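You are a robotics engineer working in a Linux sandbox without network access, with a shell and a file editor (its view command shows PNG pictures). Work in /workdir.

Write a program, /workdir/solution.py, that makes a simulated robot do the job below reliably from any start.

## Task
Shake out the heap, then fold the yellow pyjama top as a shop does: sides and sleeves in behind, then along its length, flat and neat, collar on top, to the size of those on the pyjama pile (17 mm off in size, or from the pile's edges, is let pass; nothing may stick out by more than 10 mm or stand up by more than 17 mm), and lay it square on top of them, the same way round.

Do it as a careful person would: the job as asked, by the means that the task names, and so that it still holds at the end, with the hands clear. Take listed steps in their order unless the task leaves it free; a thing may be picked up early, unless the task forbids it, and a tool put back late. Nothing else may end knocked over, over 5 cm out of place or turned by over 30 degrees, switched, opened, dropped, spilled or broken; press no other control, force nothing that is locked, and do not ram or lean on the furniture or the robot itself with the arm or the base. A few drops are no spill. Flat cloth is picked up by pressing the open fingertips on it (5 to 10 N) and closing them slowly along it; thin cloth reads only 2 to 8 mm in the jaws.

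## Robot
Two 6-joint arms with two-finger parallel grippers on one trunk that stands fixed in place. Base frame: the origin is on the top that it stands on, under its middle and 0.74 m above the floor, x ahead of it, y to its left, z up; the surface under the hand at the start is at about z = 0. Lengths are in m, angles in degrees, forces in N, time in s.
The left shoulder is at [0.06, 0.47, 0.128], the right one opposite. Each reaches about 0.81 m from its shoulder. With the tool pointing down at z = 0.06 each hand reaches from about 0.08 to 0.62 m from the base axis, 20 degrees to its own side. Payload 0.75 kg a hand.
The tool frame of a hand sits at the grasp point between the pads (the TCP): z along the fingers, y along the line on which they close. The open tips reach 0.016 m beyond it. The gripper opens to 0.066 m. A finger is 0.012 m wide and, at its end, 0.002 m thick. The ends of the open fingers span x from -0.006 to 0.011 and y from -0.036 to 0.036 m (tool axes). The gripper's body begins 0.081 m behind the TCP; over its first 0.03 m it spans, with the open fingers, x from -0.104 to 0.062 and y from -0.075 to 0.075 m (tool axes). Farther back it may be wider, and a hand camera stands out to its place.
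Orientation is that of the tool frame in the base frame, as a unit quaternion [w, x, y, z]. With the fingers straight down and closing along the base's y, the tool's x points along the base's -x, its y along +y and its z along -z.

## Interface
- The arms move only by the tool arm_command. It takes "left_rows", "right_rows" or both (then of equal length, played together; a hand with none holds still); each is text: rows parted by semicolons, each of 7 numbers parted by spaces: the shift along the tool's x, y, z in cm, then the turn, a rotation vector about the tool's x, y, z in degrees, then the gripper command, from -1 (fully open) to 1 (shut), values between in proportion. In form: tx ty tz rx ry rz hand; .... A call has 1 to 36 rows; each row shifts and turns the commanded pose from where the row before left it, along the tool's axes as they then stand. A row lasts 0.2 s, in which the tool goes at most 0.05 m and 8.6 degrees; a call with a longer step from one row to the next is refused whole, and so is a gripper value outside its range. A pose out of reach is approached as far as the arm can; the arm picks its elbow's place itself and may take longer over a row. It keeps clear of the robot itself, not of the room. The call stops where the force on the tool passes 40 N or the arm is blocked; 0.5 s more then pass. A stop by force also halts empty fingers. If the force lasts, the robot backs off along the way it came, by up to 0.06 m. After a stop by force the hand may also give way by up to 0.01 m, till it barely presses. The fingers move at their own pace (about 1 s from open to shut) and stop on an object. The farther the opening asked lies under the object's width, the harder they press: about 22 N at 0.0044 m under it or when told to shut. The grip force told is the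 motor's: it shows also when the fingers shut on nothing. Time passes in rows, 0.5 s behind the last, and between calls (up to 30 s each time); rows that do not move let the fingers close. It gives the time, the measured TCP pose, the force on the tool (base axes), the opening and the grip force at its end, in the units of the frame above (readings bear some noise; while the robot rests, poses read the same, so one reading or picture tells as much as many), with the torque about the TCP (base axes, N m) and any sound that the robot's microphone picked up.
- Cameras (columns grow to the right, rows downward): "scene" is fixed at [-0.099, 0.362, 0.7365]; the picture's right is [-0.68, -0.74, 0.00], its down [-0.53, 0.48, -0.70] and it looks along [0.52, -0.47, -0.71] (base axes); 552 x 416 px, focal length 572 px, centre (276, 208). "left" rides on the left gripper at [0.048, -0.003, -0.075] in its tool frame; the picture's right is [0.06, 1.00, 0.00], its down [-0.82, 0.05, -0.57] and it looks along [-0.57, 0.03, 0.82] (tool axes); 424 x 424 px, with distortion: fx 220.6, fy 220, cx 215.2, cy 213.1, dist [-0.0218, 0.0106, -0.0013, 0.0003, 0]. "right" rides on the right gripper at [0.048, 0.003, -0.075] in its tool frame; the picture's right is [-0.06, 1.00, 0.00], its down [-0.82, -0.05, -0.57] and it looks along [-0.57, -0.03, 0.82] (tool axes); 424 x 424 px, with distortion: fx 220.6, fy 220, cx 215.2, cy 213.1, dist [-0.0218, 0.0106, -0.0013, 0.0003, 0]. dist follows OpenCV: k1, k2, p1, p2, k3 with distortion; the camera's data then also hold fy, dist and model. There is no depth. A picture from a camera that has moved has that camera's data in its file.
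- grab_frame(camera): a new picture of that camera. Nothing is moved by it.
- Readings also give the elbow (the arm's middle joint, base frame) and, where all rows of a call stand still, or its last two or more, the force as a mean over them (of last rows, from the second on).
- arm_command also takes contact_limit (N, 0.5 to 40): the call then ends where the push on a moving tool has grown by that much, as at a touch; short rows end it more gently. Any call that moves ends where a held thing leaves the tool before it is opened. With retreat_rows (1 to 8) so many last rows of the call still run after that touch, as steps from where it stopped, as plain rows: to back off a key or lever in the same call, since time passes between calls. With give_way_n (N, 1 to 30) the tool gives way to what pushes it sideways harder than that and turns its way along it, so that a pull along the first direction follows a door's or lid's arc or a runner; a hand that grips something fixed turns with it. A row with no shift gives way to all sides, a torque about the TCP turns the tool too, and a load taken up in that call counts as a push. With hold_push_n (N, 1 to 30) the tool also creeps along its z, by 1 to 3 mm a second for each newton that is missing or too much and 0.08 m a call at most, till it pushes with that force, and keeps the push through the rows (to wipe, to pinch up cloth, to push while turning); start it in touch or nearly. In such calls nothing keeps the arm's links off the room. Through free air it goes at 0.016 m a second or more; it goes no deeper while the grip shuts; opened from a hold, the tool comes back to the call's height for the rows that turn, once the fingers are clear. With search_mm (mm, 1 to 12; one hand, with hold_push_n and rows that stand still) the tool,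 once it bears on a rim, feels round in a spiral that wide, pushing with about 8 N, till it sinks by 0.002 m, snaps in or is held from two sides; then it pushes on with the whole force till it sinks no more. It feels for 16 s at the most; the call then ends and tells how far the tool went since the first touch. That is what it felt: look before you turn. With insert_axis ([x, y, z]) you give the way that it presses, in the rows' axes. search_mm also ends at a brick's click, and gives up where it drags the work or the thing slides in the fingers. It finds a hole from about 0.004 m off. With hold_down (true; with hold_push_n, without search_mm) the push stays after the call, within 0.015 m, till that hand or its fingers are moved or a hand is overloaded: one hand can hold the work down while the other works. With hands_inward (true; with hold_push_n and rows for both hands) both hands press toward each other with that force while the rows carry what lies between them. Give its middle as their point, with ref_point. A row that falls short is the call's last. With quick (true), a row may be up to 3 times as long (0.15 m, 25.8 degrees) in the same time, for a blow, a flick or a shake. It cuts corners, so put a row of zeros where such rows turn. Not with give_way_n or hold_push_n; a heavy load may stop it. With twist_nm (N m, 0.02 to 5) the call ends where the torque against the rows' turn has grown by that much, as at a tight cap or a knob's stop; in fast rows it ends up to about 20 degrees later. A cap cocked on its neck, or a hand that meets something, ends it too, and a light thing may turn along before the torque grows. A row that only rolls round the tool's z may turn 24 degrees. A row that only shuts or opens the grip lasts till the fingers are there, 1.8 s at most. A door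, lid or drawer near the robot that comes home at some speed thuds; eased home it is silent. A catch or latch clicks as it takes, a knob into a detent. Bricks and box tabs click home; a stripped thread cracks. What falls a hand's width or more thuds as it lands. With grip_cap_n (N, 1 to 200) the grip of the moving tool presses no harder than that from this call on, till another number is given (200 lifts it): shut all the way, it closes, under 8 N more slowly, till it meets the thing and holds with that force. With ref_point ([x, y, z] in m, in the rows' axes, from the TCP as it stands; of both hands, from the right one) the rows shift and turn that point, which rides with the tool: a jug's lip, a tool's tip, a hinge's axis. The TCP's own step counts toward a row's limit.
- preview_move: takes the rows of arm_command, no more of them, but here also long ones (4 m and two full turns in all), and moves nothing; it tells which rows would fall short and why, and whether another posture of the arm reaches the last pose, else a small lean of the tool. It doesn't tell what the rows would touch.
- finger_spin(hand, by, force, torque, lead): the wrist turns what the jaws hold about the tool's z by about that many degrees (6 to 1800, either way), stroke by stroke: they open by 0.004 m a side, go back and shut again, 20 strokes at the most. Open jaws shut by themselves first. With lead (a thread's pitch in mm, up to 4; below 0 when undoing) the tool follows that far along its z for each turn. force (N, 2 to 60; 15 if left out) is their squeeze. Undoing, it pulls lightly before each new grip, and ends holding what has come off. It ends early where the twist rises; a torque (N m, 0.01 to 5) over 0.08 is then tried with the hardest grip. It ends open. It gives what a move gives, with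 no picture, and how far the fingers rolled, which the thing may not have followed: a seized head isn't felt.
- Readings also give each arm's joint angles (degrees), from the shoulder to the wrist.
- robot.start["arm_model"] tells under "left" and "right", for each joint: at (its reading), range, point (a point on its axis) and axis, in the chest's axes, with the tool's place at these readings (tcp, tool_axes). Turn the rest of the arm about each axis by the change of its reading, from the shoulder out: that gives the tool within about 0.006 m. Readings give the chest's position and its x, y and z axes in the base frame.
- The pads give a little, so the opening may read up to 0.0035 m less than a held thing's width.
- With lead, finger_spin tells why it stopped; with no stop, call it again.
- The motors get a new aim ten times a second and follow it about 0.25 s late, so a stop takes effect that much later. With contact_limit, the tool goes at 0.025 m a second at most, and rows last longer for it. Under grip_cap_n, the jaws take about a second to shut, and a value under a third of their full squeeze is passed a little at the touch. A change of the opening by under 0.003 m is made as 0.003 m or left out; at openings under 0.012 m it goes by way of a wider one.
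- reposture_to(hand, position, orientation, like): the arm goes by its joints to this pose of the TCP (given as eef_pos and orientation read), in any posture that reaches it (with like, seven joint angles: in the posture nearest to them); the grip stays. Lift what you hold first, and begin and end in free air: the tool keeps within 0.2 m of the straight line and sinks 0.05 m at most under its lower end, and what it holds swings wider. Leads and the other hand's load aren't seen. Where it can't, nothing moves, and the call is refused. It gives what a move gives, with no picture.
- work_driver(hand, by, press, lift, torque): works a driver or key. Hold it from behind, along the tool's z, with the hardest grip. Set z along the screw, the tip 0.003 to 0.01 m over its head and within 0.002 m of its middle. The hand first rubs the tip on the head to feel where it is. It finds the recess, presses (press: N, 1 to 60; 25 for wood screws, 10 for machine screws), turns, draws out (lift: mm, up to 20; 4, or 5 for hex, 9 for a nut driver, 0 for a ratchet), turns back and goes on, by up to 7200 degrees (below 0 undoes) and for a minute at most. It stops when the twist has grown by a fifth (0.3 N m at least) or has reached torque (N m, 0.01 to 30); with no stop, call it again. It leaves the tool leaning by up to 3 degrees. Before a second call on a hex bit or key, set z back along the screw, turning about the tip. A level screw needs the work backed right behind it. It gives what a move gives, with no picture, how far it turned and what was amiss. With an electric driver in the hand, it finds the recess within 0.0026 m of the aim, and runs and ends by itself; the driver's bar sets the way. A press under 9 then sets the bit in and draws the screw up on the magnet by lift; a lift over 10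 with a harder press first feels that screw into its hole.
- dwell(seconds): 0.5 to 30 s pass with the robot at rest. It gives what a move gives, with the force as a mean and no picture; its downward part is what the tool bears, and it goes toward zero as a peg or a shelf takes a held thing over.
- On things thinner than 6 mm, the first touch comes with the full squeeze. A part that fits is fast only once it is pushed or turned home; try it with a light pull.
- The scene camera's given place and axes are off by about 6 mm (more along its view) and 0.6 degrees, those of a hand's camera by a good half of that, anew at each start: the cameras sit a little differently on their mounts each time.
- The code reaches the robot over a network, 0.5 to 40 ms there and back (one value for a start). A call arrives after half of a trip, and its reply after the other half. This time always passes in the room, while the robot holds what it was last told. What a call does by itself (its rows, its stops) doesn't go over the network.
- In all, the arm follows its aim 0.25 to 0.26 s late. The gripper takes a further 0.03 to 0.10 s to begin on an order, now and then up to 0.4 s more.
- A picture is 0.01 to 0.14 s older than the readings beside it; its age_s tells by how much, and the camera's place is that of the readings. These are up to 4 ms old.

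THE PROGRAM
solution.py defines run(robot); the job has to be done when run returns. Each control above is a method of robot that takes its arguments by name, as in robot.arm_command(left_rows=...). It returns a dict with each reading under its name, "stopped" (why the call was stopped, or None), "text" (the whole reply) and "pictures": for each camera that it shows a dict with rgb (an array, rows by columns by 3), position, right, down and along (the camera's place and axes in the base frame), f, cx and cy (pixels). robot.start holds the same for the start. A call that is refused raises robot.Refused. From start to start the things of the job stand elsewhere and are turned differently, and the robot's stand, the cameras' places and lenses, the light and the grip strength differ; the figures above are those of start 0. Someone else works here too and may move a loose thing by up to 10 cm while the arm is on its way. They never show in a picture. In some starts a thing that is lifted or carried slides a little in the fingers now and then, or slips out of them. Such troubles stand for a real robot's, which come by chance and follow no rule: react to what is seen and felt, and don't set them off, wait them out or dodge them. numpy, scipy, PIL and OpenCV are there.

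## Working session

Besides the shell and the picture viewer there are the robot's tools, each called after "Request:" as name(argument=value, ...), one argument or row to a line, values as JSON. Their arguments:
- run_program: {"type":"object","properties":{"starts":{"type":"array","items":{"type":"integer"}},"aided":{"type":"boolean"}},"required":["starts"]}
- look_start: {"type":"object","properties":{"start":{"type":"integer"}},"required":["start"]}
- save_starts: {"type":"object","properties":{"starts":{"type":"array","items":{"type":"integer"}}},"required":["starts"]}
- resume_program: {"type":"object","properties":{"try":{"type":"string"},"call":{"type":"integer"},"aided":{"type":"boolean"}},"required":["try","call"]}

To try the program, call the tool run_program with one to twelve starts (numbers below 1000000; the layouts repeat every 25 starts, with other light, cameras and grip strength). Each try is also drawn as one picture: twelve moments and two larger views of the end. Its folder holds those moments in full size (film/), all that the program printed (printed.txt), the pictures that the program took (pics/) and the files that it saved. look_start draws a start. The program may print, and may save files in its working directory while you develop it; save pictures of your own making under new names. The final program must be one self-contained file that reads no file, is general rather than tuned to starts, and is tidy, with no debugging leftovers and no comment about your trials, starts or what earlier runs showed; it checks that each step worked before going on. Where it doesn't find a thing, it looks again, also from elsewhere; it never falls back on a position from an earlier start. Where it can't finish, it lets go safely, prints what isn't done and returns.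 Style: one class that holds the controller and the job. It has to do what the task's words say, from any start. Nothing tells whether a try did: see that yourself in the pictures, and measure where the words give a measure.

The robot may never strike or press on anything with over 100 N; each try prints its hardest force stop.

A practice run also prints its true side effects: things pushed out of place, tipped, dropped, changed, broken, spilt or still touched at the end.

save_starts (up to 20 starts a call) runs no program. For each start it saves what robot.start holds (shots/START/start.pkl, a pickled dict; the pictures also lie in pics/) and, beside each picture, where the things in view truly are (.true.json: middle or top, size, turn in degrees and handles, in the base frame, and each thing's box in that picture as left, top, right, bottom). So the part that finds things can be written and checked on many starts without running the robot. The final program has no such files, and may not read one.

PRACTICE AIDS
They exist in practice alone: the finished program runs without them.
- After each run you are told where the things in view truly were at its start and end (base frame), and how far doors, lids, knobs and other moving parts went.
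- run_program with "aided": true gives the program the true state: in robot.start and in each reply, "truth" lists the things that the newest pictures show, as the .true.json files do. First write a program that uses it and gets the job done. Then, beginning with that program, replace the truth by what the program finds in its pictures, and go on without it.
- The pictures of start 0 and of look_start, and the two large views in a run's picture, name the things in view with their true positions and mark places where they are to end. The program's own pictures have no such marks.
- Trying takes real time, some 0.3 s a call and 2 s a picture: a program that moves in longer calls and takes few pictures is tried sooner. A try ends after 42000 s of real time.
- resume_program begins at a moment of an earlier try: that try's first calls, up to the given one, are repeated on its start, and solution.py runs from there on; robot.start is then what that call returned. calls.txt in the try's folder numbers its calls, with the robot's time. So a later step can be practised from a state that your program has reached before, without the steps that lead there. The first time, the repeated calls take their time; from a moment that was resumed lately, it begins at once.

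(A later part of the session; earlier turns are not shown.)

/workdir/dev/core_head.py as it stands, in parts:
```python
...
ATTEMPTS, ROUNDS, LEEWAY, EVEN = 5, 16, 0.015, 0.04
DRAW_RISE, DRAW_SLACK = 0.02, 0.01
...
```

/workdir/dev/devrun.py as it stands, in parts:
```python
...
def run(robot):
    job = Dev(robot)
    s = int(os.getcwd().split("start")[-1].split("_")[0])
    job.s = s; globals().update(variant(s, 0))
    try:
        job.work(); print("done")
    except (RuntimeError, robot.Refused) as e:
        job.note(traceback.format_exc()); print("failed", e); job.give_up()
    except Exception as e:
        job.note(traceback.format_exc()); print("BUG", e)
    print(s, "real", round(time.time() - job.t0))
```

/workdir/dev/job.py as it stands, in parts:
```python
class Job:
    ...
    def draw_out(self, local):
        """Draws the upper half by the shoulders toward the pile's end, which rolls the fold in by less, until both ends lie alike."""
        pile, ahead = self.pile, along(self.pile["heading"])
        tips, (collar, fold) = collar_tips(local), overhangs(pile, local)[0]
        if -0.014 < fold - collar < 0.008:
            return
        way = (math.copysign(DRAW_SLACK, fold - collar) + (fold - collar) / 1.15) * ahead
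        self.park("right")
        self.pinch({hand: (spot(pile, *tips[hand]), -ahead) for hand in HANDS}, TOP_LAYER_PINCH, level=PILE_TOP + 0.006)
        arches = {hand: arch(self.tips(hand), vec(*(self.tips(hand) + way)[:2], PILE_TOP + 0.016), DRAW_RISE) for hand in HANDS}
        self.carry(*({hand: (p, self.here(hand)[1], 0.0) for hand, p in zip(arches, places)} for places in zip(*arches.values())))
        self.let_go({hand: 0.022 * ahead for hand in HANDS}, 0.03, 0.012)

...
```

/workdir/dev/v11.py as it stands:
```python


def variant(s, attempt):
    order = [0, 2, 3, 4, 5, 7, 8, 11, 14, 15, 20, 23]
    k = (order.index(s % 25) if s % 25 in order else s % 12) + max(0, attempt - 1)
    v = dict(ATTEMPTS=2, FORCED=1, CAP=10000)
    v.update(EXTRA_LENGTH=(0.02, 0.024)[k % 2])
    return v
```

```bash
cd /workdir; grep -h "KEEP .* laid" runs/028_start100/log.txt | tail -1 | cut -c1-900; tail -20 runs/028_start100/printed.txt | cut -c1-400; ls runs/028_start100 | head -5; ls runs/028_start100 | tail -8
```

```text
[518.4 4225 #380] KEEP 23 laid {'centre': [0.33, -0.153, 0.055], 'corners': [[0.22, -0.087, 0.053], [0.256, -0.25, 0.048], [0.444, -0.216, 0.048], [0.412, -0.056, 0.044]], 'top_z': 0.077, 'own_corners': [[0.422, -0.121, 0.056], [0.398, -0.184, 0.053], [0.341, -0.1, 0.055], [0.368, -0.196, 0.051]], 'lies_open': 0.25, 'neck': [0.433, -0.135, 0.043]} PILES {True: ([0.357, -0.148, 0.031], -82.0), False: ([0.37, -0.138, 0.01], -82.0)}
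While laying the top on the pile, forced: shaking it out anew.
failed the top does not come to lie flat
100 real 9164
calls.txt
film
film.png
k001_pile.pkl
k002_heap.pkl
k096_g_shake.pkl
k097_g_shake.pkl
k098_g_shake.pkl
k099_g_mishap.pkl
log.txt
pics
printed.txt
solution.py
```

```bash
cd /workdir; for d in runs/027_start*; do echo -n "$d "; grep -h "KEEP .* pile" $d/log.txt | head -1 | sed 's/.*PILES//' | tr '\n' ' '; grep -h "KEEP .* final" $d/log.txt | tail -1 | sed 's/.*PILES//'; done; grep -h "KEEP" runs/028_start100/log.txt | sed 's/{.centre.*PILES//' | sed -n 14,30p
```

```text
runs/027_start75  {True: ([0.374, -0.37, 0.031], -88.0), False: ([0.384, -0.365, 0.01], -91.0)}  {True: ([0.381, -0.385, 0.031], -91.0), False: ([0.392, -0.383, 0.01], -91.0)}
runs/027_start77  {True: ([0.385, -0.43, 0.031], -69.0), False: ([0.393, -0.422, 0.01], -71.0)}  {True: ([0.365, -0.458, 0.031], -72.0), False: ([0.381, -0.443, 0.01], -73.0)}
runs/027_start78  {True: ([0.266, -0.358, 0.031], -59.0), False: ([0.271, -0.353, 0.01], -61.0)}  {True: ([0.276, -0.363, 0.031], -64.0), False: ([0.283, -0.361, 0.01], -64.0)}
runs/027_start79  {True: ([0.458, -0.412, 0.031], -117.0), False: ([0.467, -0.408, 0.01], -119.0)}  {True: ([0.454, -0.413, 0.031], -120.0), False: ([0.459, -0.414, 0.01], -120.0)}
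runs/027_start80  {True: ([0.359, -0.411, 0.031], -77.0), False: ([0.369, -0.399, 0.01], -80.0)}  {True: ([0.367, -0.426, 0.031], -82.0), False: ([0.38, -0.416, 0.01], -82.0)}
runs/027_start82  {True: ([0.347, -0.354, 0.031], -61.0), False: ([0.353, -0.349, 0.01], -64.0)}  {True: ([0.369, -0.357, 0.031], -64.0), False: ([0.376, -0.355, 0.01], -65.0)}
runs/027_start83  {True: ([0.44, -0.411, 0.031], -89.0), False: ([0.45, -0.408, 0.01], -92.0)}  {True: ([0.455, -0.427, 0.031], -93.0), False: ([0.465, -0.426, 0.01], -93.0)}
runs/027_start86  {True: ([0.462, -0.45, 0.031], -87.0), False: ([0.473, -0.445, 0.01], -90.0)}  {True: ([0.473, -0.461, 0.031], -90.0), False: ([0.485, -0.459, 0.01], -90.0)}
runs/027_start89  {True: ([0.287, -0.399, 0.031], -70.0), False: ([0.295, -0.389, 0.01], -72.0)}  {True: ([0.294, -0.413, 0.031], -76.0), False: ([0.303, -0.405, 0.01], -75.0)}
runs/027_start90  {True: ([0.39, -0.343, 0.031], -104.0), False: ([0.4, -0.343, 0.01], -106.0)} runs/027_start95  {True: ([0.455, -0.344, 0.031], -118.0), False: ([0.464, -0.34, 0.01], -121.0)}  {True: ([0.45, -0.351, 0.031], -122.0), False: ([0.457, -0.349, 0.01], -122.0)}
runs/027_start98  {True: ([0.455, -0.416, 0.031], -113.0), False: ([0.464, -0.411, 0.01], -116.0)}  {True: ([0.446, -0.419, 0.031], -114.0), False: ([0.455, -0.418, 0.01], -116.0)}
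[362.7 2669 #288] KEEP 14 pack  {True: ([0.374, -0.37, 0.031], -88.0), False: ([0.384, -0.365, 0.01], -91.0)}
[369.8 2676 #296] KEEP 15 pile  {True: ([0.374, -0.37, 0.031], -88.0), False: ([0.384, -0.365, 0.01], -91.0)}
[389.1 2697 #309] KEEP 16 pile  {True: ([0.358, -0.148, 0.031], -82.0), False: ([0.37, -0.138, 0.01], -82.0)}
[394.2 2704 #318] KEEP 17 pack  {True: ([0.358, -0.148, 0.031], -82.0), False: ([0.37, -0.138, 0.01], -82.0)}
[421.7 3241 #330] KEEP 18 g_lay_o  {True: ([0.358, -0.148, 0.031], -82.0), False: ([0.37, -0.138, 0.01], -82.0)}
[424.7 3302 #334] KEEP 19 g_lay_o  {True: ([0.358, -0.148, 0.031], -82.0), False: ([0.37, -0.138, 0.01], -82.0)}
[428.0 3375 #338] KEEP 20 g_lay_o  {True: ([0.358, -0.148, 0.031], -82.0), False: ([0.37, -0.138, 0.01], -82.0)}
[452.4 3444 #350] KEEP 21 laid  {True: ([0.358, -0.148, 0.031], -82.0), False: ([0.37, -0.138, 0.01], -82.0)}
[481.1 4049 #363] KEEP 22 g_draw_  {True: ([0.357, -0.148, 0.031], -82.0), False: ([0.37, -0.138, 0.01], -82.0)}
[518.4 4225 #380] KEEP 23 laid  {True: ([0.357, -0.148, 0.031], -82.0), False: ([0.37, -0.138, 0.01], -82.0)}
[518.4 4226 #383] KEEP 24 g_mishap  {True: ([0.357, -0.148, 0.031], -82.0), False: ([0.37, -0.138, 0.01], -82.0)}
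[523.1 4232 #392] KEEP 25 tangle  {True: ([0.357, -0.148, 0.031], -82.0), False: ([0.37, -0.138, 0.01], -82.0)}
[528.1 4238 #402] KEEP 26 tangle  {True: ([0.357, -0.148, 0.031], -82.0), False: ([0.37, -0.138, 0.01], -82.0)}
[548.5 4568 #411] KEEP 27 g_fetch  {True: ([0.357, -0.148, 0.031], -82.0), False: ([0.37, -0.138, 0.01], -82.0)}
[550.1 4588 #415] KEEP 28 g_fetch  {True: ([0.357, -0.148, 0.031], -82.0), False: ([0.37, -0.138, 0.01], -82.0)}
[554.1 4646 #419] KEEP 29 g_fetch  {True: ([0.357, -0.148, 0.031], -82.0), False: ([0.37, -0.138, 0.01], -82.0)}
[561.7 4684 #430] KEEP 30 tangle  {True: ([0.357, -0.148, 0.031], -82.0), False: ([0.37, -0.138, 0.01], -82.0)}
```

```bash
cd /workdir/dev; python3 - <<'EOF'
def sub(path, a, b, n=1):
    s=open(path).read(); assert s.count(a)==n, (path, a[:60], s.count(a)); open(path,'w').write(s.replace(a,b))
sub('job.py','''        if -0.014 < fold - collar < 0.008:
            return
        way = (math.copysign(DRAW_SLACK, fold - collar) + (fold - collar) / 1.15) * ahead
''','''        short = fold - collar + 0.002
        if -0.014 < short < 0.009:
            return
        way = (math.copysign(DRAW_SLACK, short) + short / 1.15) * ahead
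''')
sub('devrun.py','''    s = int(os.getcwd().split("start")[-1].split("_")[0])
''','''    global AIDED
    AIDED = "truth" in robot.start or "fk_" in os.getcwd()
    s = int(os.getcwd().split("start")[-1].split("_")[0]) if AIDED else 0
''')
sub('v11.py','CAP=10000)','CAP=10000) if AIDED else dict(ATTEMPTS=5, FORCED=0, CAP=40000)')
EOF
./mk devrun.py v11.py; time SLIP=0.03 ./fk | cut -c1-400
```

```text
1:While laying the top on the pile, forced: shaking it out anew. sim time 851 
2: While laying the top on the pile, forced: shaking it out anew. sim time 985 
4: While laying the top on the pile, forced: shaking it out anew. sim time 851 
5: While laying the top on the pile, forced: shaking it out anew. sim time 822 
6: While laying the top on the pile, forced: shaking it out anew. sim time 1039 
7: While laying the top on the pile, forced: shaking it out anew. sim time 841 
8: While laying the top on the pile, forced: shaking it out anew. sim time 803 
9: While laying the top on the pile, forced: shaking it out anew. sim time 833 
10: While laying the top on the pile, forced: shaking it out anew. sim time 910 
11: While laying the top on the pile, forced: shaking it out anew. sim time 868 
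13: While laying the top on the pile, forced: shaking it out anew. sim time 892 
14: While laying the top on the pile, forced: shaking it out anew. sim time 842 
15: While laying the top on the pile, forced: shaking it out anew. sim time 818 
16: While laying the top on the pile, forced: shaking it out anew. sim time 918 
17: While laying the top on the pile, forced: shaking it out anew. sim time 1070 
18: While laying the top on the pile, forced: shaking it out anew. sim time 857 
19: While laying the top on the pile, forced: shaking it out anew. sim time 820 
20: While laying the top on the pile, forced: shaking it out anew. sim time 887 
21: While laying the top on the pile, forced: shaking it out anew. sim time 866 
23: While laying the top on the pile, forced: shaking it out anew. sim time 805 
24: While laying the top on the pile, forced: shaking it out anew. sim time 863 
25: While laying the top on the pile, forced: shaking it out anew. sim time 812 
26:
real	5m13.261s
user	8m51.879s
sys	0m44.789s
```

Request:
run_program(
  starts=[126,131,134,135,137,138,141,142,143,144,146,147],
  aided=true,
)

```text
start 126: the program ran to its end; ended at 1289 s after 1020 calls; force stops 0; side effects: none; picture: runs/029_start126/film.png
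truly, at the start (base frame, m): yellow pyjama top middle [0.288, 0.057, 0.032], its own corners (two of the hem, then the upper outer ends) [[0.209, 0.053, 0.001], [0.281, 0.062, 0.001], [0.337, -0.041, 0.001], [0.233, 0.134, 0.001]], the middle of its top edge [0.372, 0.035, 0.005], 20% lying open; folded pyjama top middle [0.316, -0.428, 0.031], turned -75.0 degrees; folded pyjama top middle [0.326, -0.415, 0.01], turned -77.0 degrees
truly, at the end (base frame, m): yellow pyjama top middle [0.323, 0.047, 0.004], its own corners (two of the hem, then the upper outer ends) [[0.549, 0.202, 0.004], [0.549, -0.106, 0.01], [0.19, -0.126, 0.001], [0.204, 0.196, 0.001]], the middle of its top edge [0.127, 0.039, 0.003], 92% lying open; folded pyjama top middle [0.321, -0.439, 0.031], turned -81.0 degrees; folded pyjama top middle [0.333, -0.43, 0.01], turned -81.0 degrees
While laying the top on the pile, the top has not come to the pile's size: shaking it out anew.
While laying the top flat, the fingers get no hold on the cloth.
failed the top does not come to lie flat
126 real 8714

start 131: the program ran to its end; ended at 1399 s after 1079 calls; force stops 1, the hardest at 51 N; side effects: pj pile was pushed out of place; pj top is still touched; picture: runs/029_start131/film.png
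truly, at the start (base frame, m): yellow pyjama top middle [0.288, 0.057, 0.032], its own corners (two of the hem, then the upper outer ends) [[0.209, 0.053, 0.001], [0.281, 0.062, 0.001], [0.337, -0.041, 0.001], [0.233, 0.134, 0.001]], the middle of its top edge [0.372, 0.035, 0.005], 20% lying open; folded pyjama top middle [0.373, -0.425, 0.031], turned -90.0 degrees; folded pyjama top middle [0.383, -0.422, 0.01], turned -92.0 degrees
truly, at the end (base frame, m): yellow pyjama top middle [0.344, -0.17, 0.055], its own corners (two of the hem, then the upper outer ends) [[0.412, -0.131, 0.05], [0.41, -0.191, 0.046], [0.353, -0.115, 0.054], [0.382, -0.216, 0.052]], the middle of its top edge [0.441, -0.153, 0.054], 23% lying open; folded pyjama top middle [0.361, -0.17, 0.031], turned -76.0 degrees; folded pyjama top middle [0.374, -0.161, 0.01], turned -76.0 degrees
While laying the top on the pile, forced: shaking it out anew.
While laying the top flat, the cloth has slipped or caught.
BUG cap
131 real 10141

start 134: the program ran to its end; ended at 1398 s after 1071 calls; force stops 2, the hardest at 48 N; side effects: pj pile was pushed out of place; pj top is still touched; picture: runs/029_start134/film.png
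truly, at the start (base frame, m): yellow pyjama top middle [0.282, 0.039, 0.032], its own corners (two of the hem, then the upper outer ends) [[0.361, 0.043, 0.001], [0.289, 0.034, 0.001], [0.233, 0.137, 0.001], [0.337, -0.038, 0.001]], the middle of its top edge [0.198, 0.061, 0.005], 20% lying open; folded pyjama top middle [0.285, -0.353, 0.031], turned -92.0 degrees; folded pyjama top middle [0.295, -0.352, 0.01], turned -95.0 degrees
truly, at the end (base frame, m): yellow pyjama top middle [0.268, -0.16, 0.055], its own corners (two of the hem, then the upper outer ends) [[0.335, -0.142, 0.068], [0.337, -0.196, 0.048], [0.286, -0.095, 0.057], [0.301, -0.201, 0.046]], the middle of its top edge [0.362, -0.144, 0.062], 22% lying open; folded pyjama top middle [0.294, -0.163, 0.031], turned -85.0 degrees; folded pyjama top middle [0.307, -0.156, 0.01], turned -85.0 degrees
While laying the top on the pile, forced: shaking it out anew.
While laying the top flat, the fingers get no hold on the cloth.
While laying the top flat, the fingers get no hold on the cloth.
While laying the top flat, the fingers get no hold on the cloth.
While laying the top flat, the fingers get no hold on the cloth.
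BUG cap
134 real 10054

start 135: the program ran to its end; ended at 1486 s after 1153 calls; force stops 0; side effects: pj pile was pushed out of place; picture: runs/029_start135/film.png
truly, at the start (base frame, m): yellow pyjama top middle [0.288, 0.057, 0.032], its own corners (two of the hem, then the upper outer ends) [[0.209, 0.053, 0.001], [0.281, 0.062, 0.001], [0.337, -0.041, 0.001], [0.233, 0.134, 0.001]], the middle of its top edge [0.372, 0.035, 0.005], 20% lying open; folded pyjama top middle [0.398, -0.377, 0.031], turned -75.0 degrees; folded pyjama top middle [0.407, -0.364, 0.01], turned -77.0 degrees
truly, at the end (base frame, m): yellow pyjama top middle [0.331, -0.183, 0.054], its own corners (two of the hem, then the upper outer ends) [[0.409, -0.153, 0.054], [0.432, -0.199, 0.051], [0.337, -0.12, 0.061], [0.358, -0.224, 0.057]], the middle of its top edge [0.42, -0.135, 0.057], 25% lying open; folded pyjama top middle [0.368, -0.16, 0.031], turned -79.0 degrees; folded pyjama top middle [0.379, -0.15, 0.01], turned -79.0 degrees
While laying the top on the pile, forced: shaking it out anew.
While laying the top flat, the fingers get no hold on the cloth.
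BUG cap
135 real 10001

start 137: the program ran to its end; ended at 1484 s after 1112 calls; force stops 1, the hardest at 40 N; side effects: pj pile was pushed out of place; picture: runs/029_start137/film.png
truly, at the start (base frame, m): yellow pyjama top middle [0.282, 0.039, 0.032], its own corners (two of the hem, then the upper outer ends) [[0.361, 0.043, 0.001], [0.289, 0.034, 0.001], [0.233, 0.137, 0.001], [0.337, -0.038, 0.001]], the middle of its top edge [0.198, 0.061, 0.005], 20% lying open; folded pyjama top middle [0.358, -0.37, 0.031], turned -105.0 degrees; folded pyjama top middle [0.367, -0.369, 0.01], turned -108.0 degrees
truly, at the end (base frame, m): yellow pyjama top middle [0.359, -0.195, 0.053], its own corners (two of the hem, then the upper outer ends) [[0.414, -0.148, 0.052], [0.433, -0.201, 0.049], [0.363, -0.144, 0.054], [0.385, -0.231, 0.047]], the middle of its top edge [0.469, -0.14, 0.046], 29% lying open; folded pyjama top middle [0.369, -0.176, 0.031], turned -75.0 degrees; folded pyjama top middle [0.381, -0.167, 0.01], turned -75.0 degrees
While laying the top on the pile, forced: shaking it out anew.
While laying the top flat, the fingers get no hold on the cloth.
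BUG cap
137 real 10001

start 138: the program ran to its end; ended at 1385 s after 1018 calls; force stops 0; side effects: none; picture: runs/029_start138/film.png
truly, at the start (base frame, m): yellow pyjama top middle [0.288, 0.057, 0.032], its own corners (two of the hem, then the upper outer ends) [[0.209, 0.053, 0.001], [0.281, 0.062, 0.001], [0.337, -0.041, 0.001], [0.233, 0.134, 0.001]], the middle of its top edge [0.372, 0.035, 0.005], 20% lying open; folded pyjama top middle [0.468, -0.336, 0.031], turned -58.0 degrees; folded pyjama top middle [0.473, -0.331, 0.01], turned -60.0 degrees
truly, at the end (base frame, m): yellow pyjama top middle [0.47, -0.35, 0.053], its own corners (two of the hem, then the upper outer ends) [[0.528, -0.323, 0.048], [0.548, -0.366, 0.051], [0.493, -0.291, 0.056], [0.517, -0.386, 0.052]], the middle of its top edge [0.574, -0.305, 0.047], 28% lying open; folded pyjama top middle [0.484, -0.341, 0.031], turned -67.0 degrees; folded pyjama top middle [0.497, -0.335, 0.01], turned -68.0 degrees
While laying the top on the pile, the top has not come to the pile's size: shaking it out anew.
While laying the top flat, the right hand cannot reach [0.46 0.15 0.02].
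While laying the top flat, the right hand cannot reach [0.41 0.14 0.01].
While laying the top flat, the fingers get no hold on the cloth.
done
138 real 9499

start 141: the program ran to its end; ended at 1237 s after 948 calls; force stops 0; side effects: none; picture: runs/029_start141/film.png
truly, at the start (base frame, m): yellow pyjama top middle [0.288, 0.057, 0.032], its own corners (two of the hem, then the upper outer ends) [[0.209, 0.053, 0.001], [0.281, 0.062, 0.001], [0.337, -0.041, 0.001], [0.233, 0.134, 0.001]], the middle of its top edge [0.372, 0.035, 0.005], 20% lying open; folded pyjama top middle [0.382, -0.382, 0.031], turned -106.0 degrees; folded pyjama top middle [0.391, -0.381, 0.01], turned -108.0 degrees
truly, at the end (base frame, m): yellow pyjama top middle [0.334, 0.055, 0.005], its own corners (two of the hem, then the upper outer ends) [[0.564, 0.197, 0.01], [0.544, -0.103, 0.015], [0.202, -0.102, 0.015], [0.222, 0.259, 0.009]], the middle of its top edge [0.135, 0.066, 0.002], 93% lying open; folded pyjama top middle [0.389, -0.393, 0.031], turned -107.0 degrees; folded pyjama top middle [0.399, -0.4, 0.01], turned -108.0 degrees
While laying the top on the pile, forced: shaking it out anew.
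failed the top does not come to lie flat
141 real 9419

start 142: the program ran to its end; ended at 70 s after 68 calls; force stops 0; side effects: none; picture: runs/029_start142/film.png
truly, at the start (base frame, m): yellow pyjama top middle [0.288, 0.107, 0.032], its own corners (two of the hem, then the upper outer ends) [[0.209, 0.103, 0.001], [0.281, 0.112, 0.001], [0.337, 0.009, 0.001], [0.233, 0.184, 0.001]], the middle of its top edge [0.372, 0.085, 0.005], 20% lying open; folded pyjama top middle [0.294, -0.362, 0.031], turned -103.0 degrees; folded pyjama top middle [0.304, -0.363, 0.01], turned -106.0 degrees
truly, at the end (base frame, m): yellow pyjama top middle [0.288, 0.107, 0.032], its own corners (two of the hem, then the upper outer ends) [[0.209, 0.103, 0.001], [0.281, 0.112, 0.001], [0.337, 0.009, 0.001], [0.233, 0.184, 0.001]], the middle of its top edge [0.372, 0.085, 0.005], 20% lying open; folded pyjama top middle [0.294, -0.362, 0.031], turned -103.0 degrees; folded pyjama top middle [0.304, -0.363, 0.01], turned -106.0 degrees
failed the left hand cannot look at [0.14 0.18 0.  ]
142 real 97

start 143: the program ran to its end; ended at 1382 s after 1043 calls; force stops 0; side effects: none; picture: runs/029_start143/film.png
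truly, at the start (base frame, m): yellow pyjama top middle [0.288, 0.057, 0.032], its own corners (two of the hem, then the upper outer ends) [[0.209, 0.053, 0.001], [0.281, 0.062, 0.001], [0.337, -0.041, 0.001], [0.233, 0.134, 0.001]], the middle of its top edge [0.372, 0.035, 0.005], 20% lying open; folded pyjama top middle [0.442, -0.394, 0.031], turned -102.0 degrees; folded pyjama top middle [0.452, -0.395, 0.01], turned -105.0 degrees
truly, at the end (base frame, m): yellow pyjama top middle [0.448, -0.407, 0.053], its own corners (two of the hem, then the upper outer ends) [[0.533, -0.426, 0.057], [0.498, -0.452, 0.056], [0.491, -0.367, 0.054], [0.455, -0.469, 0.051]], the middle of its top edge [0.555, -0.443, 0.058], 26% lying open; folded pyjama top middle [0.451, -0.41, 0.031], turned -111.0 degrees; folded pyjama top middle [0.464, -0.412, 0.01], turned -111.0 degrees
While laying the top flat, the cloth has slipped or caught.
While laying the top flat, the fingers get no hold on the cloth.
While laying the top on the pile, forced: shaking it out anew.
While laying the top flat, the top has been moved.
While laying the top flat, the top has been moved.
done
143 real 9923

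start 144: the program ran to its end; ended at 1458 s after 1109 calls; force stops 0; side effects: pj pile was pushed out of place; pj top is still touched; picture: runs/029_start144/film.png
truly, at the start (base frame, m): yellow pyjama top middle [0.288, 0.057, 0.032], its own corners (two of the hem, then the upper outer ends) [[0.209, 0.053, 0.001], [0.281, 0.062, 0.001], [0.337, -0.041, 0.001], [0.233, 0.134, 0.001]], the middle of its top edge [0.372, 0.035, 0.005], 20% lying open; folded pyjama top middle [0.421, -0.375, 0.031], turned -107.0 degrees; folded pyjama top middle [0.431, -0.374, 0.01], turned -109.0 degrees
truly, at the end (base frame, m): yellow pyjama top middle [0.265, 0.042, 0.012], its own corners (two of the hem, then the upper outer ends) [[0.194, 0.05, 0.02], [0.2, 0.02, 0.007], [0.218, 0.079, 0.006], [0.225, -0.009, 0.006]], the middle of its top edge [0.145, 0.047, 0.002], 22% lying open; folded pyjama top middle [0.426, -0.144, 0.031], turned -63.0 degrees; folded pyjama top middle [0.435, -0.14, 0.01], turned -63.0 degrees
While laying the top on the pile, forced: shaking it out anew.
BUG cap
144 real 10027

start 146: the program ran to its end; ended at 1461 s after 1094 calls; force stops 0; side effects: pj pile was pushed out of place; picture: runs/029_start146/film.png
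truly, at the start (base frame, m): yellow pyjama top middle [0.282, 0.039, 0.032], its own corners (two of the hem, then the upper outer ends) [[0.361, 0.044, 0.001], [0.289, 0.035, 0.001], [0.233, 0.137, 0.001], [0.337, -0.038, 0.001]], the middle of its top edge [0.198, 0.061, 0.005], 20% lying open; folded pyjama top middle [0.451, -0.42, 0.031], turned -56.0 degrees; folded pyjama top middle [0.456, -0.415, 0.01], turned -59.0 degrees
truly, at the end (base frame, m): yellow pyjama top middle [0.333, -0.206, 0.058], its own corners (two of the hem, then the upper outer ends) [[0.386, -0.148, 0.054], [0.405, -0.225, 0.062], [0.342, -0.155, 0.053], [0.387, -0.211, 0.055]], the middle of its top edge [0.333, -0.197, 0.061], 24% lying open; folded pyjama top middle [0.347, -0.199, 0.031], turned -64.0 degrees; folded pyjama top middle [0.354, -0.196, 0.01], turned -64.0 degrees
While laying the top on the pile, the top's front does not show: shaking it out anew.
While laying the top flat, the fingers get no hold on the cloth.
BUG cap
146 real 10052

start 147: the program ran to its end; ended at 1408 s after 1072 calls; force stops 0; side effects: none; picture: runs/029_start147/film.png
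truly, at the start (base frame, m): yellow pyjama top middle [0.288, 0.057, 0.032], its own corners (two of the hem, then the upper outer ends) [[0.209, 0.053, 0.001], [0.281, 0.062, 0.001], [0.337, -0.041, 0.001], [0.233, 0.134, 0.001]], the middle of its top edge [0.372, 0.035, 0.005], 20% lying open; folded pyjama top middle [0.453, -0.348, 0.031], turned -97.0 degrees; folded pyjama top middle [0.463, -0.351, 0.01], turned -99.0 degrees
truly, at the end (base frame, m): yellow pyjama top middle [0.344, 0.051, 0.006], its own corners (two of the hem, then the upper outer ends) [[0.554, 0.079, 0.025], [0.558, 0.017, 0.025], [0.264, -0.185, 0.003], [0.256, 0.286, 0.006]], the middle of its top edge [0.141, 0.046, 0.003], 80% lying open; folded pyjama top middle [0.471, -0.367, 0.031], turned -98.0 degrees; folded pyjama top middle [0.486, -0.378, 0.01], turned -99.0 degrees
While laying the top on the pile, the top has not come to lie square on the pile: shaking it out anew.
BUG cap
147 real 10001
```

```bash
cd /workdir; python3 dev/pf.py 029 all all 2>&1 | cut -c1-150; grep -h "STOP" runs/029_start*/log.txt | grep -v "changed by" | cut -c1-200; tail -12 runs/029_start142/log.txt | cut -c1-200
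```

```text
126 021 max -18  -6  -5  11 size -24   7 | fold -15 -11 | left -19 -14 | right  -1  10 | moon 0.0019 z  49 est  -5  -2  -1  -2 teal  -1 -168   0 -101
126 022 max -14  -5  -4  11 size -19   7 | fold -19  -8 | left -17  -8 | right  -3  10 | moon 0.0023 z  40 est  -5  -2  -1  -2 teal  -1 -180   0 -136
126 023 max -16  -4  -4  11 size -20   7 | fold -13  -8 | left -17  -8 | right  -3  10 | moon 0.0023 z  40 est  -5  -2  -1  -2 teal  -1 -170   0 -136
126 024 max -14  -4  -6  12 size -18   6 | fold -19  -6 | left -17 -11 | right  -3  10 | moon 0.0024 z  37 est  -5  -2  -1  -2 teal  -4 -194 -133  -3
126 025 max -14  -4  -6  12 size -18   5 | fold -17  -6 | left -17  -9 | right  -3  10 | moon 0.0024 z  37 est  -5  -2  -1  -2 teal  -3 -194 -131  -3
126 026 max -14  -4  -6  12 size -18   5 | fold -19  -6 | left -17  -9 | right  -3  10 | moon 0.0024 z  37 est  -5  -2  -1  -2 teal  -2 -193 -133  -3
131 022 max -16  -2 -11  11 size -18   0 | fold -15  -5 | left -24 -16 | right  -1   6 | moon 0.0027 z  42 est  -2   0  -3  -2 teal   6 -18   4  -4
131 024 max   0 -10  -8  12 size -10   3 | fold -20 -12 | left -25 -14 | right   3   9 | moon 0.0026 z  32 est   2   1  -3  -2 teal -25 -11   2 -164
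131 096 max -12  -9   3  -8 size -20  -5 | fold -16 -11 | left  -7  -1 | right -18 -12 | moon 0.0025 z  47 est   0   2  -3  -2 teal   6 -150  -4  -3
134 020 max -22  -2  -6  -3 size -24  -9 | fold -17  -3 | left -28 -16 | right  -8  -5 | moon 0.0024 z  42 est  -1  -4  -2  -2 teal   1 -151  -7   2
134 022 max   0 -11  -5  -1 size -11  -6 | fold -18 -13 | left -26 -16 | right  -6  -3 | moon 0.0025 z  35 est   0  -4  -2  -2 teal -143 -22  -6 -171
134 083 max -29   0  -5   4 size -29  -1 | fold -17  -2 | left -14  -8 | right  -9  -2 | moon 0.0029 z  43 est   1  -6  -1  -2 teal  -1 -179   1  -2
135 022 max -32  27  -5  14 size  -5   8 | fold   5  22 | left -54 -12 | right -30   7 | moon 0.0029 z  42 est  -9   0  -2  -2 teal   6 -139   2  -4
135 024 max   5  -9   1  10 size  -5  11 | fold -15 -11 | left  -7  -2 | right -11   3 | moon 0.0025 z  34 est  -5   0  -2  -2 teal -210  -3 -18 -14
137 025 max -24  15   6   0 size  -9   6 | fold  -3   7 | left  -8   1 | right -21  -3 | moon 0.0026 z  42 est -11   2  -1  -1 teal   3 -173 -126  -3
137 027 max  -3   8   9   3 size   4  12 | fold  -8   3 | left -10   3 | right -13  -1 | moon 0.0026 z  34 est -10   2  -1  -1 teal -17 -184 -167  -3
137 083 max -25  17  -7  20 size  -8  13 | fold   1  15 | left -22 -11 | right -21  15 | moon 0.0027 z  40 est -10   3  -1  -1 teal   6 -144  -1  -2
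137 085 max   4   5  -5  21 size   9  16 | fold  -2   4 | left -25 -11 | right  -1  20 | moon 0.0026 z  34 est  -7   3  -1  -1 teal -116 -14  -5 -160
137 086 max   4   6  -4  22 size  10  18 | fold  -2   4 | left -25 -11 | right  -1  20 | moon 0.0028 z  34 est  -7   3  -1  -1 teal -113 -18  -3 -162
138 022 max -30   1  15   5 size -29  20 | fold -10  -1 | left   0  10 | right -14   1 | moon 0.0023 z  43 est  -1   6  -1  -1 teal   3 -178   1  -2
138 024 max  -8 -17  18   2 size -24  21 | fold -33 -19 | left   6  15 | right -11  -3 | moon 0.0018 z  33 est   0   7  -1  -1 teal -208  -5 -16 -15
138 025 max  -7 -16  18   3 size -23  21 | fold -33 -18 | left   8  15 | right  -9   0 | moon 0.0018 z  33 est   0   7  -1  -1 teal -209  -4 -15 -18
138 026 max  -5 -16  18   3 size -21  21 | fold -30 -18 | left   8  15 | right -10  -1 | moon 0.0017 z  32 est   0   7  -1  -1 teal -209  -4 -16 -24
138 027 max  -6 -16  17   4 size -22  22 | fold -30 -18 | left   8  14 | right  -9   0 | moon 0.0018 z  32 est   0   7  -1  -1 teal -209  -4 -15 -26
138 028 max  -4 -16  18   3 size -20  21 | fold -32 -18 | left   7  16 | right -10  -1 | moon 0.0018 z  31 est   1   7  -1  -1 teal -208  -5 -16 -26
138 074 max  -2   6   6   5 size   4  11 | fold  -8   2 | left  -7   4 | right  -9   2 | moon 0.0017 z  52 est  -6   2   0   0 teal  10 -173   6 -50
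138 076 max  -2   0  11   3 size  -2  14 | fold -11  -1 | left   2   8 | right -13   1 | moon 0.0016 z  34 est   1   5   0   0 teal   3 -183   2 -141
141 021 max -21   5   0   4 size -16   4 | fold  -6   3 | left -13  -2 | right -19   0 | moon 0.0033 z  43 est  -7   3  -1  -3 teal   0 -173 -80  -2
141 023 max  -9   0   2   5 size -10   7 | fold  -5  -1 | left -11  -2 | right -22   1 | moon 0.0029 z  33 est  -7   3  -1  -3 teal -18 -173 -160  -3
143 033 max -26  14  -5   5 size -13   0 | fold   5  10 | left -15  -9 | right -33   0 | moon 0.0024 z  45 est  -6   2  -4  -4 teal   7 -162   1  -1
143 035 max   3  -9   1   2 size  -7   3 | fold -17 -12 | left -10  -7 | right -10  -1 | moon 0.0025 z  34 est  -1   2  -4  -4 teal -212   0 -33 -13
143 079 max -31   9  -5   7 size -22   1 | fold   4   8 | left -14 -10 | right -32   3 | moon 0.0025 z  44 est  -7   1  -4  -4 teal   8 -140   2  -2
143 081 max   0  -8   1   1 size  -8   1 | fold -14 -10 | left  -3  -2 | right -11  -2 | moon 0.0023 z  33 est   0   2  -4  -4 teal -214   1 -17 -73
144 021 max -28  12 -13  11 size -16  -2 | fold -36  10 | left -34 -21 | right -10   9 | moon 0.0032 z  40 est  -6  -6  -3  -3 teal   5 -141   2  -3
144 023 max   5  -3  -7  10 size   2   3 | fold -16  -4 | left -25 -12 | right  -7   8 | moon 0.0025 z  31 est  -2  -6  -3  -3 teal -145 -16  -3 -170
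146 021 max  -1  -8  21   5 size  -8  26 | fold -15 -10 | left  10  15 | right  -9   2 | moon 0.0013 z  51 est  -1   5   4   2 teal  -6 -183 -144  -3
147 022 max -40   8   7 -10 size -33  -4 | fold   0   6 | left -21   5 | right -45 -18 | moon 0.0027 z  44 est  -6   3  -7  -7 teal  13 -99  -1   0
147 024 max  10 -24   9 -10 size -14  -1 | fold -28 -25 | left -27   8 | right -24 -14 | moon 0.0027 z  33 est   4   3  -7  -7 teal -201   5  -9 -13
147 025 max   8 -24   9 -10 size -17  -1 | fold -27 -25 | left -27   8 | right -24 -14 | moon 0.0028 z  33 est   2   3  -7  -7 teal -200   3  -9 -13
147 027 max -17  -7  13 -13 size -24   0 | fold -23 -10 | left   6  12 | right -25 -17 | moon 0.0027 z  34 est   3   3  -7  -7 teal   5 -106 -29   0
147 028 max -17  -7  13 -13 size -24   0 | fold -23 -10 | left   6  12 | right -25 -17 | moon 0.0027 z  34 est   5   3  -7  -7 teal  -2 -104 -81   0
147 030 max   5 -20  16 -13 size -15   3 | fold -25 -21 | left -16  15 | right -24 -17 | moon 0.0027 z  32 est   6   2  -7  -7 teal -206   5 -12 -13
[905.0 6358 #718] STOP shake_open stopped in row 13 (left hand): the force on the tool passed its limit at 51 N (the readings are from after the stop); the commanded pose is now the measured one
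[964.3 6971 #760] STOP lay_by_hem stopped in row 8 (right hand): the held thing left the tool; the commanded pose is now the measured one
[991.7 7106 #767] STOP shake_open stopped in row 14 (left hand): the force on the tool passed its limit at 48 N (the readings are from after the stop); the commanded pose is now the measured one
[1329.1 9268 #1034] STOP lay_on_pile stopped in row 13 (left hand): the force on the tool passed its limit at 40 N (the readings are from after the stop); the commanded pose is now the measured one
[526.9 2875 #398] STOP lay_on_pile stopped in row 13 (left hand): the force on the tool passed its limit at 40 N (the readings are from after the stop); the commanded pose is now the measured one
[144.5 808 #121] STOP lay_by_hem stopped in row 3 (left hand): the held thing left the tool; the commanded pose is now the measured one
  File "solution.py", line 906, in survey
    hand: view_pose(hand, vec(centre[0] - 0.03 + 0.4 * ahead * radius, centre[1] + (0.09 + 0.32 * radius) * SIDE[hand], height),
          ~~~~~~~~~^^^^^^^^^^^^^^^^^^^^^^^^^^^^^^^^^^^^^^^^^^^^^^^^^^^^^^^^^^^^^^^^^^^^^^^^^^^^^^^^^^^^^^^^^^^^^^^^^^^^^^^^^^^^^
                    vec(centre[0] + 0.55 * ahead * radius, centre[1] - across * radius * SIDE[hand], level))
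                    ^^^^^^^^^^^^^^^^^^^^^^^^^^^^^^^^^^^^^^^^^^^^^^^^^^^^^^^^^^^^^^^^^^^^^^^^^^^^^^^^^^^^^^^^
  File "solution.py", line 245, in view_pose
    raise RuntimeError(f"the {hand} hand cannot look at {np.round(target, 2)}")
RuntimeError: the left hand cannot look at [0.14 0.18 0.  ]

[67.6 96 #67] KEEP 2 g_mishap {'centre': [0.288, 0.107, 0.032], 'corners': [[0.187, 0.158, 0.004], [0.336, -0.01, 0.008], [0.386, 0.063, 0.002], [0.217, 0.207, 0.004]], 'top_z': 0.111, 'own_corners': 
[70.2 97 #68]    6  l [0.327 0.32  0.331] e[-1.  1.  3.] F[0.7, 0.9, 1.5] g0.0661 r [ 0.331 -0.324  0.324] e[ 3. -4. -5.] F[3.9, -0.6, 3.4] g0.0661 
[70.2 97 #68] PRINT 142 real 97
```

```bash
cd /workdir; python3 dev/pk.py 029 all
```

```text
(no output)
```

View /workdir/pics/v.png

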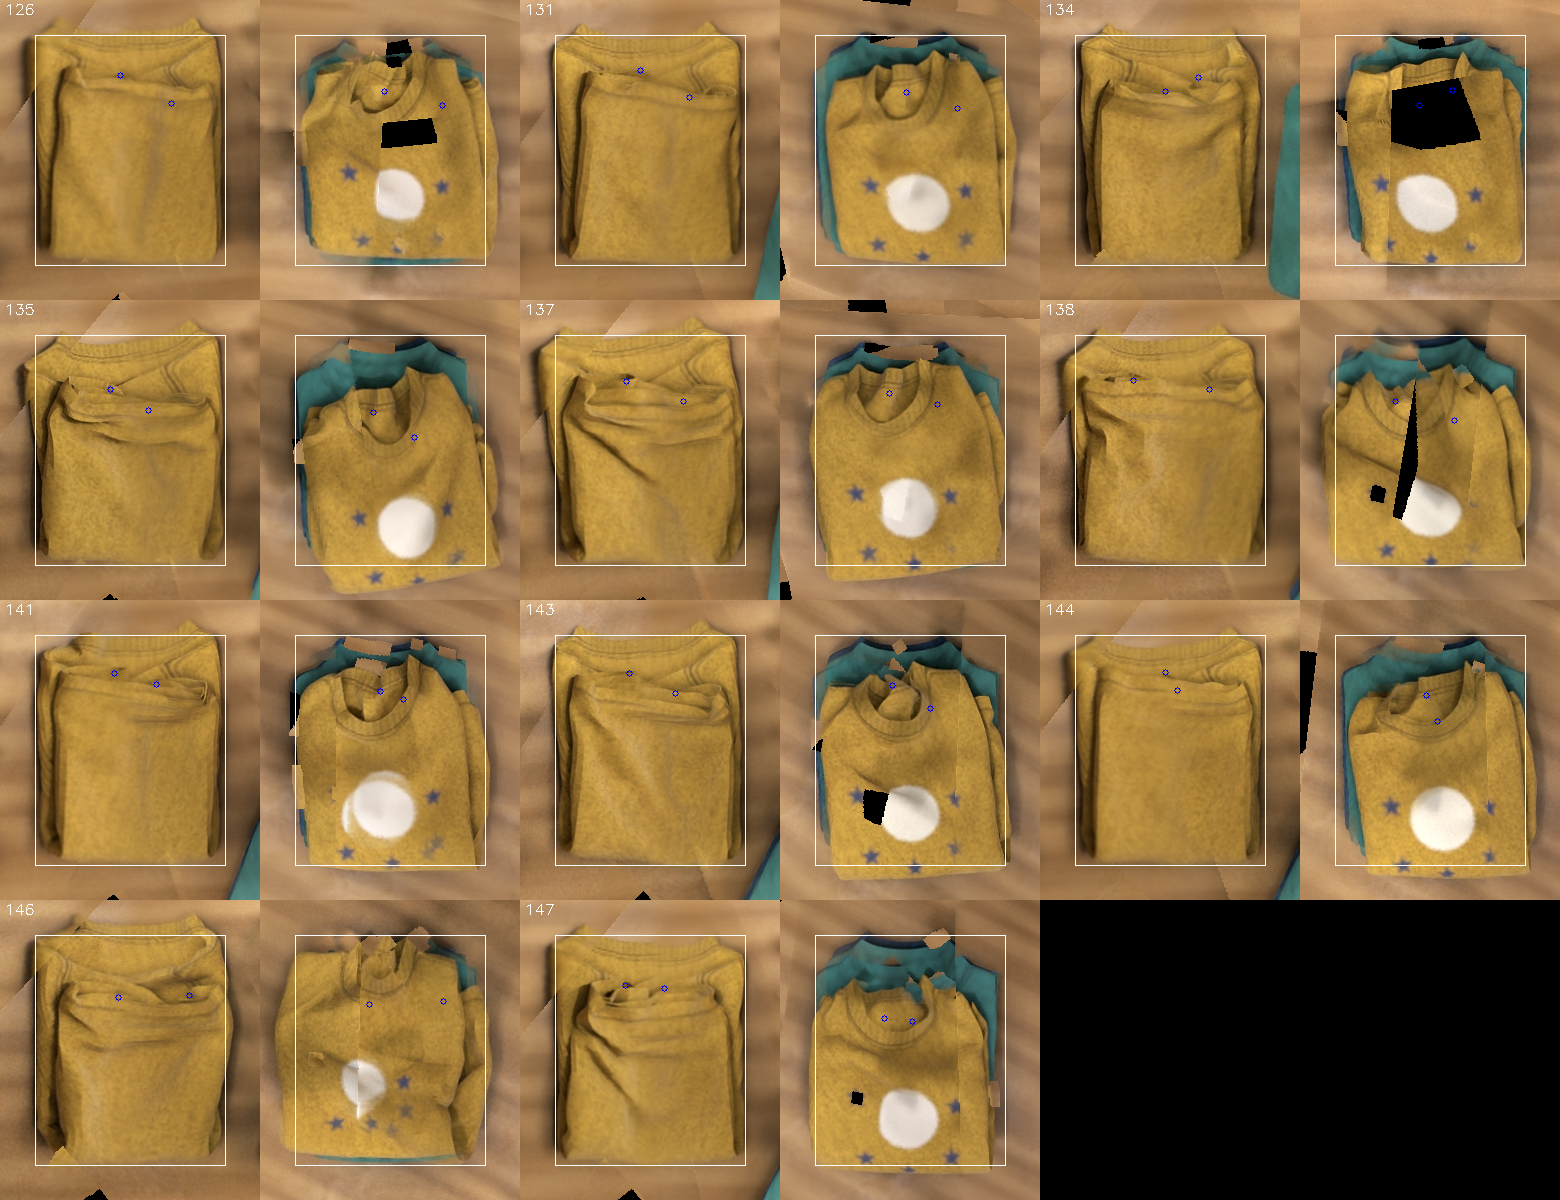

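```bash
cd /workdir; cat dev/rw.py; cat dev/pv.py; python3 dev/dr.py 029 all 2>&1 | cut -c1-200
```

```text
"""rw.py run starts which: the single overhead pictures of the k-th laid keep, rectified in the pile's true frame"""
exec(open("/workdir/dev/pv.py").read().split("a=sys.argv; ims=[]; box=(-0.15")[0])
a=sys.argv; ims=[]; box=(-0.16,0.16,-0.14,0.14)
for s in a[2].split(','):
    f=files(a[1],['laid'],[s])[int(a[3])]; d=load_keep(f)
    if d['piles']: c,h=d['piles'][True]; h+=90
    else: c,h=d['pile']['middle'],d['pile']['heading']
    for p in framed(d,c,h):
        X,Y=np.meshgrid(np.arange(box[1],box[0],-.001),np.arange(box[3],box[2],-.001),indexing='ij')
        m=cv2.remap(p['rgb'],project(p,np.stack([X,Y,np.full(X.shape,0.058)],-1))[0],None,cv2.INTER_CUBIC)
        cv2.rectangle(m,(140-95,160-115),(140+95,160+115),(255,255,255),1); cv2.circle(m,(int(140-1000*p['place'][1]),int(160-1000*p['place'][0])),4,(255,0,0),2)
        cv2.putText(m,s,(4,14),0,0.5,(255,255,255),1); ims.append(m)
vw.sheet(ims,int(a[4]) if len(a)>4 else 4,'/workdir/pics/v.png')
"""pv.py runs tags [starts] [cols]: mosaic + height map in the pile's (or pack's) true frame"""
exec(open("/workdir/dev/hm.py").read().rsplit("if __name__",1)[0])
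def framed(d,c,h):
    R=turn(UP,-h); out=[]
    for p in d['pics']:
        q=dict(p); q['place']=R@(p['place']-vec(*c[:2],0)); q['view']=R@p['view']; out.append(q)
    return out
a=sys.argv; ims=[]; box=(-0.15,0.15,-0.15,0.15)
for run in a[1].split(','):
  for f in files(run,a[2].split(','),None if len(a)<4 or a[3]=='all' else a[3].split(',')):
    d=load_keep(f); t=d['truth']; onpile=f[-8:-4]!='pack'
    if onpile: c,h=d['piles'][True] if d['piles'] else (d['pile']['middle'],d['pile']['heading']-90); h+=90; z0=0.042
    else: e=square_end(cloth_in(d['pics'],0.014)['patch'],0.19,0.17,180); c=spot(e,0.1145,0); h=e['heading']; z0=0
    pics=framed(d,c,h)
    H,S=heights(pics,box,np.arange(-0.004,0.056,0.001 if not os.environ.get('NOH') else 0.1)+z0); H=H-z0
    im=cv2.applyColorMap(np.clip(H/0.05*255,0,255).astype('u1'),cv2.COLORMAP_TURBO)[::-1,::-1,::-1].copy(); im[S[::-1,::-1]<0.06]//=3
    m=cv2.resize(mosaic(pics,z0+0.02,2,box,power=5),im.shape[1::-1])
    for k in (m,im):
        cv2.rectangle(k,(150-95,150-115),(150+95,150+115),(255,255,255),1)
    if t:
        L=lambda P:(np.array(P)[...,:2]-c[:2])@np.stack([along(h),along(h+90)],1)[:2]
        for P,col in [(p,(255,0,0)) for p in t['corners']]+[(t['neck'],(0,255,0))]+[(p,(0,0,255)) for p in t['own_corners'][:2]]:
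            u,v=L(P); cv2.circle(m,(int(150-1000*v),int(150-1000*u)),3,col,1)
    cv2.putText(m,run+' '+f.split('/')[-2].split('start')[1]+' '+f[-9:-4]+(' z%.3f'%(t['top_z']-z0) if t else ''),(4,14),0,0.5,(255,255,255),1)
    ims+=[m,im] if not os.environ.get('NOH') else [m]
vw.sheet(ims,int(a[4]) if len(a)>4 else 6,'/workdir/pics/v.png')
-- 126
  pile    0    0   0 low   12    5 | neck   87    4 fold -106  -92 z   49
  pile    0    0   0 low   12    5 | neck   86    4 fold -109  -94 z   40
  pile    0    0   0 low   12    5 | neck   86    4 fold -109  -94 z   40
  pile    0    0   0 low   12    5 | neck   88    3 fold -109  -95 z   37
  pile    0    0   0 low   12    5 | neck   88    3 fold -109  -95 z   37
  pile    0    0   0 low   12    5 | neck   89    3 fold -109  -96 z   37
-- 131
  pile    0    0   0 low   13    7 | neck   83    5 fold -112 -107 z   42
  pile   -1    0   0 low   13    7 | neck  100    8 fold -103 -102 z   32
  pile   11   -2   2 low   24    4 | neck   84   11 fold -110  -99 z   47
-- 134
  pile    0    0   0 low   10    5 | neck   84   13 fold -108 -108 z   42
  pile   -1    0   0 low   10    5 | neck   97   10 fold -102 -100 z   35
  pile    1   -2   7 low   14    5 | neck   79    5 fold -115 -111 z   43
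-- 135
  pile    0    0   0 low   12    5 | neck   66    2 fold -134 -109 z   42
  pile    0    0   0 low   12    5 | neck  103    4 fold  -94  -91 z   34
-- 137
  pile    0    0   0 low   13    8 | neck   88   11 fold -121  -99 z   42
  pile   -1    0   0 low   13    8 | neck   86   10 fold -115  -95 z   34
  pile  -10  -28   7 low    3  -21 | neck   79    3 fold -118 -112 z   40
  pile  -10  -28   7 low    3  -21 | neck  106    9 fold -111  -99 z   34
  pile  -10  -28   7 low    3  -21 | neck  106    9 fold -111  -99 z   34
-- 138
  pile    0    0   0 low    9    0 | neck   58   18 fold -111 -108 z   43
  pile   -1   -1   0 low    9    0 | neck   92    5 fold  -96  -87 z   33
  pile   -1   -1   0 low    9    0 | neck   92    5 fold  -96  -87 z   33
  pile   -1   -1   0 low    9    0 | neck   93    5 fold  -96  -87 z   32
  pile   -1   -1   0 low    9    0 | neck   93    5 fold  -96  -87 z   32
  pile   -1   -2   0 low    9    0 | neck   93    6 fold  -97  -87 z   31
  pile   21   11  -2 low   32   10 | neck   84  -12 fold -123 -105 z   52
  pile   21   11  -2 low   32   10 | neck   97   -3 fold -117 -100 z   34
-- 141
  pile    0    0   0 low   11    1 | neck   74    5 fold -111 -109 z   43
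  pile    0    0   0 low   11    1 | neck   94    6 fold -107 -102 z   33
-- 142
-- 143
  pile    0    0   0 low    9    0 | neck   73   22 fold -128 -111 z   45
  pile   -1    0   0 low    9    0 | neck  115   10 fold -102  -92 z   34
  pile   22    5  -1 low   33    4 | neck   74    1 fold -118 -109 z   44
  pile   21    4  -1 low   32    4 | neck  108    6 fold  -96  -95 z   33
-- 144
  pile    0    0   0 low    9   -1 | neck   74    7 fold -124 -121 z   40
  pile   -1    0  -1 low    9   -1 | neck  100    6 fold -107 -103 z   31
-- 146
  pile    0    0   0 low    8    0 | neck  101    4 fold  -98  -98 z   51
-- 147
  pile    0    0   0 low   12   -5 | neck   62   13 fold -120 -118 z   44
  pile    0    0   0 low   12   -5 | neck  108   10 fold  -89  -85 z   33
  pile    0    0   0 low   12   -5 | neck  108   10 fold  -89  -85 z   33
  pile   -1    0   0 low   12   -5 | neck   86   14 fold -107  -99 z   34
  pile   -1    0   0 low   12   -5 | neck   86   14 fold -107  -99 z   34
  pile   -2    1   0 low   12   -5 | neck  106   19 fold  -93  -86 z   32
```

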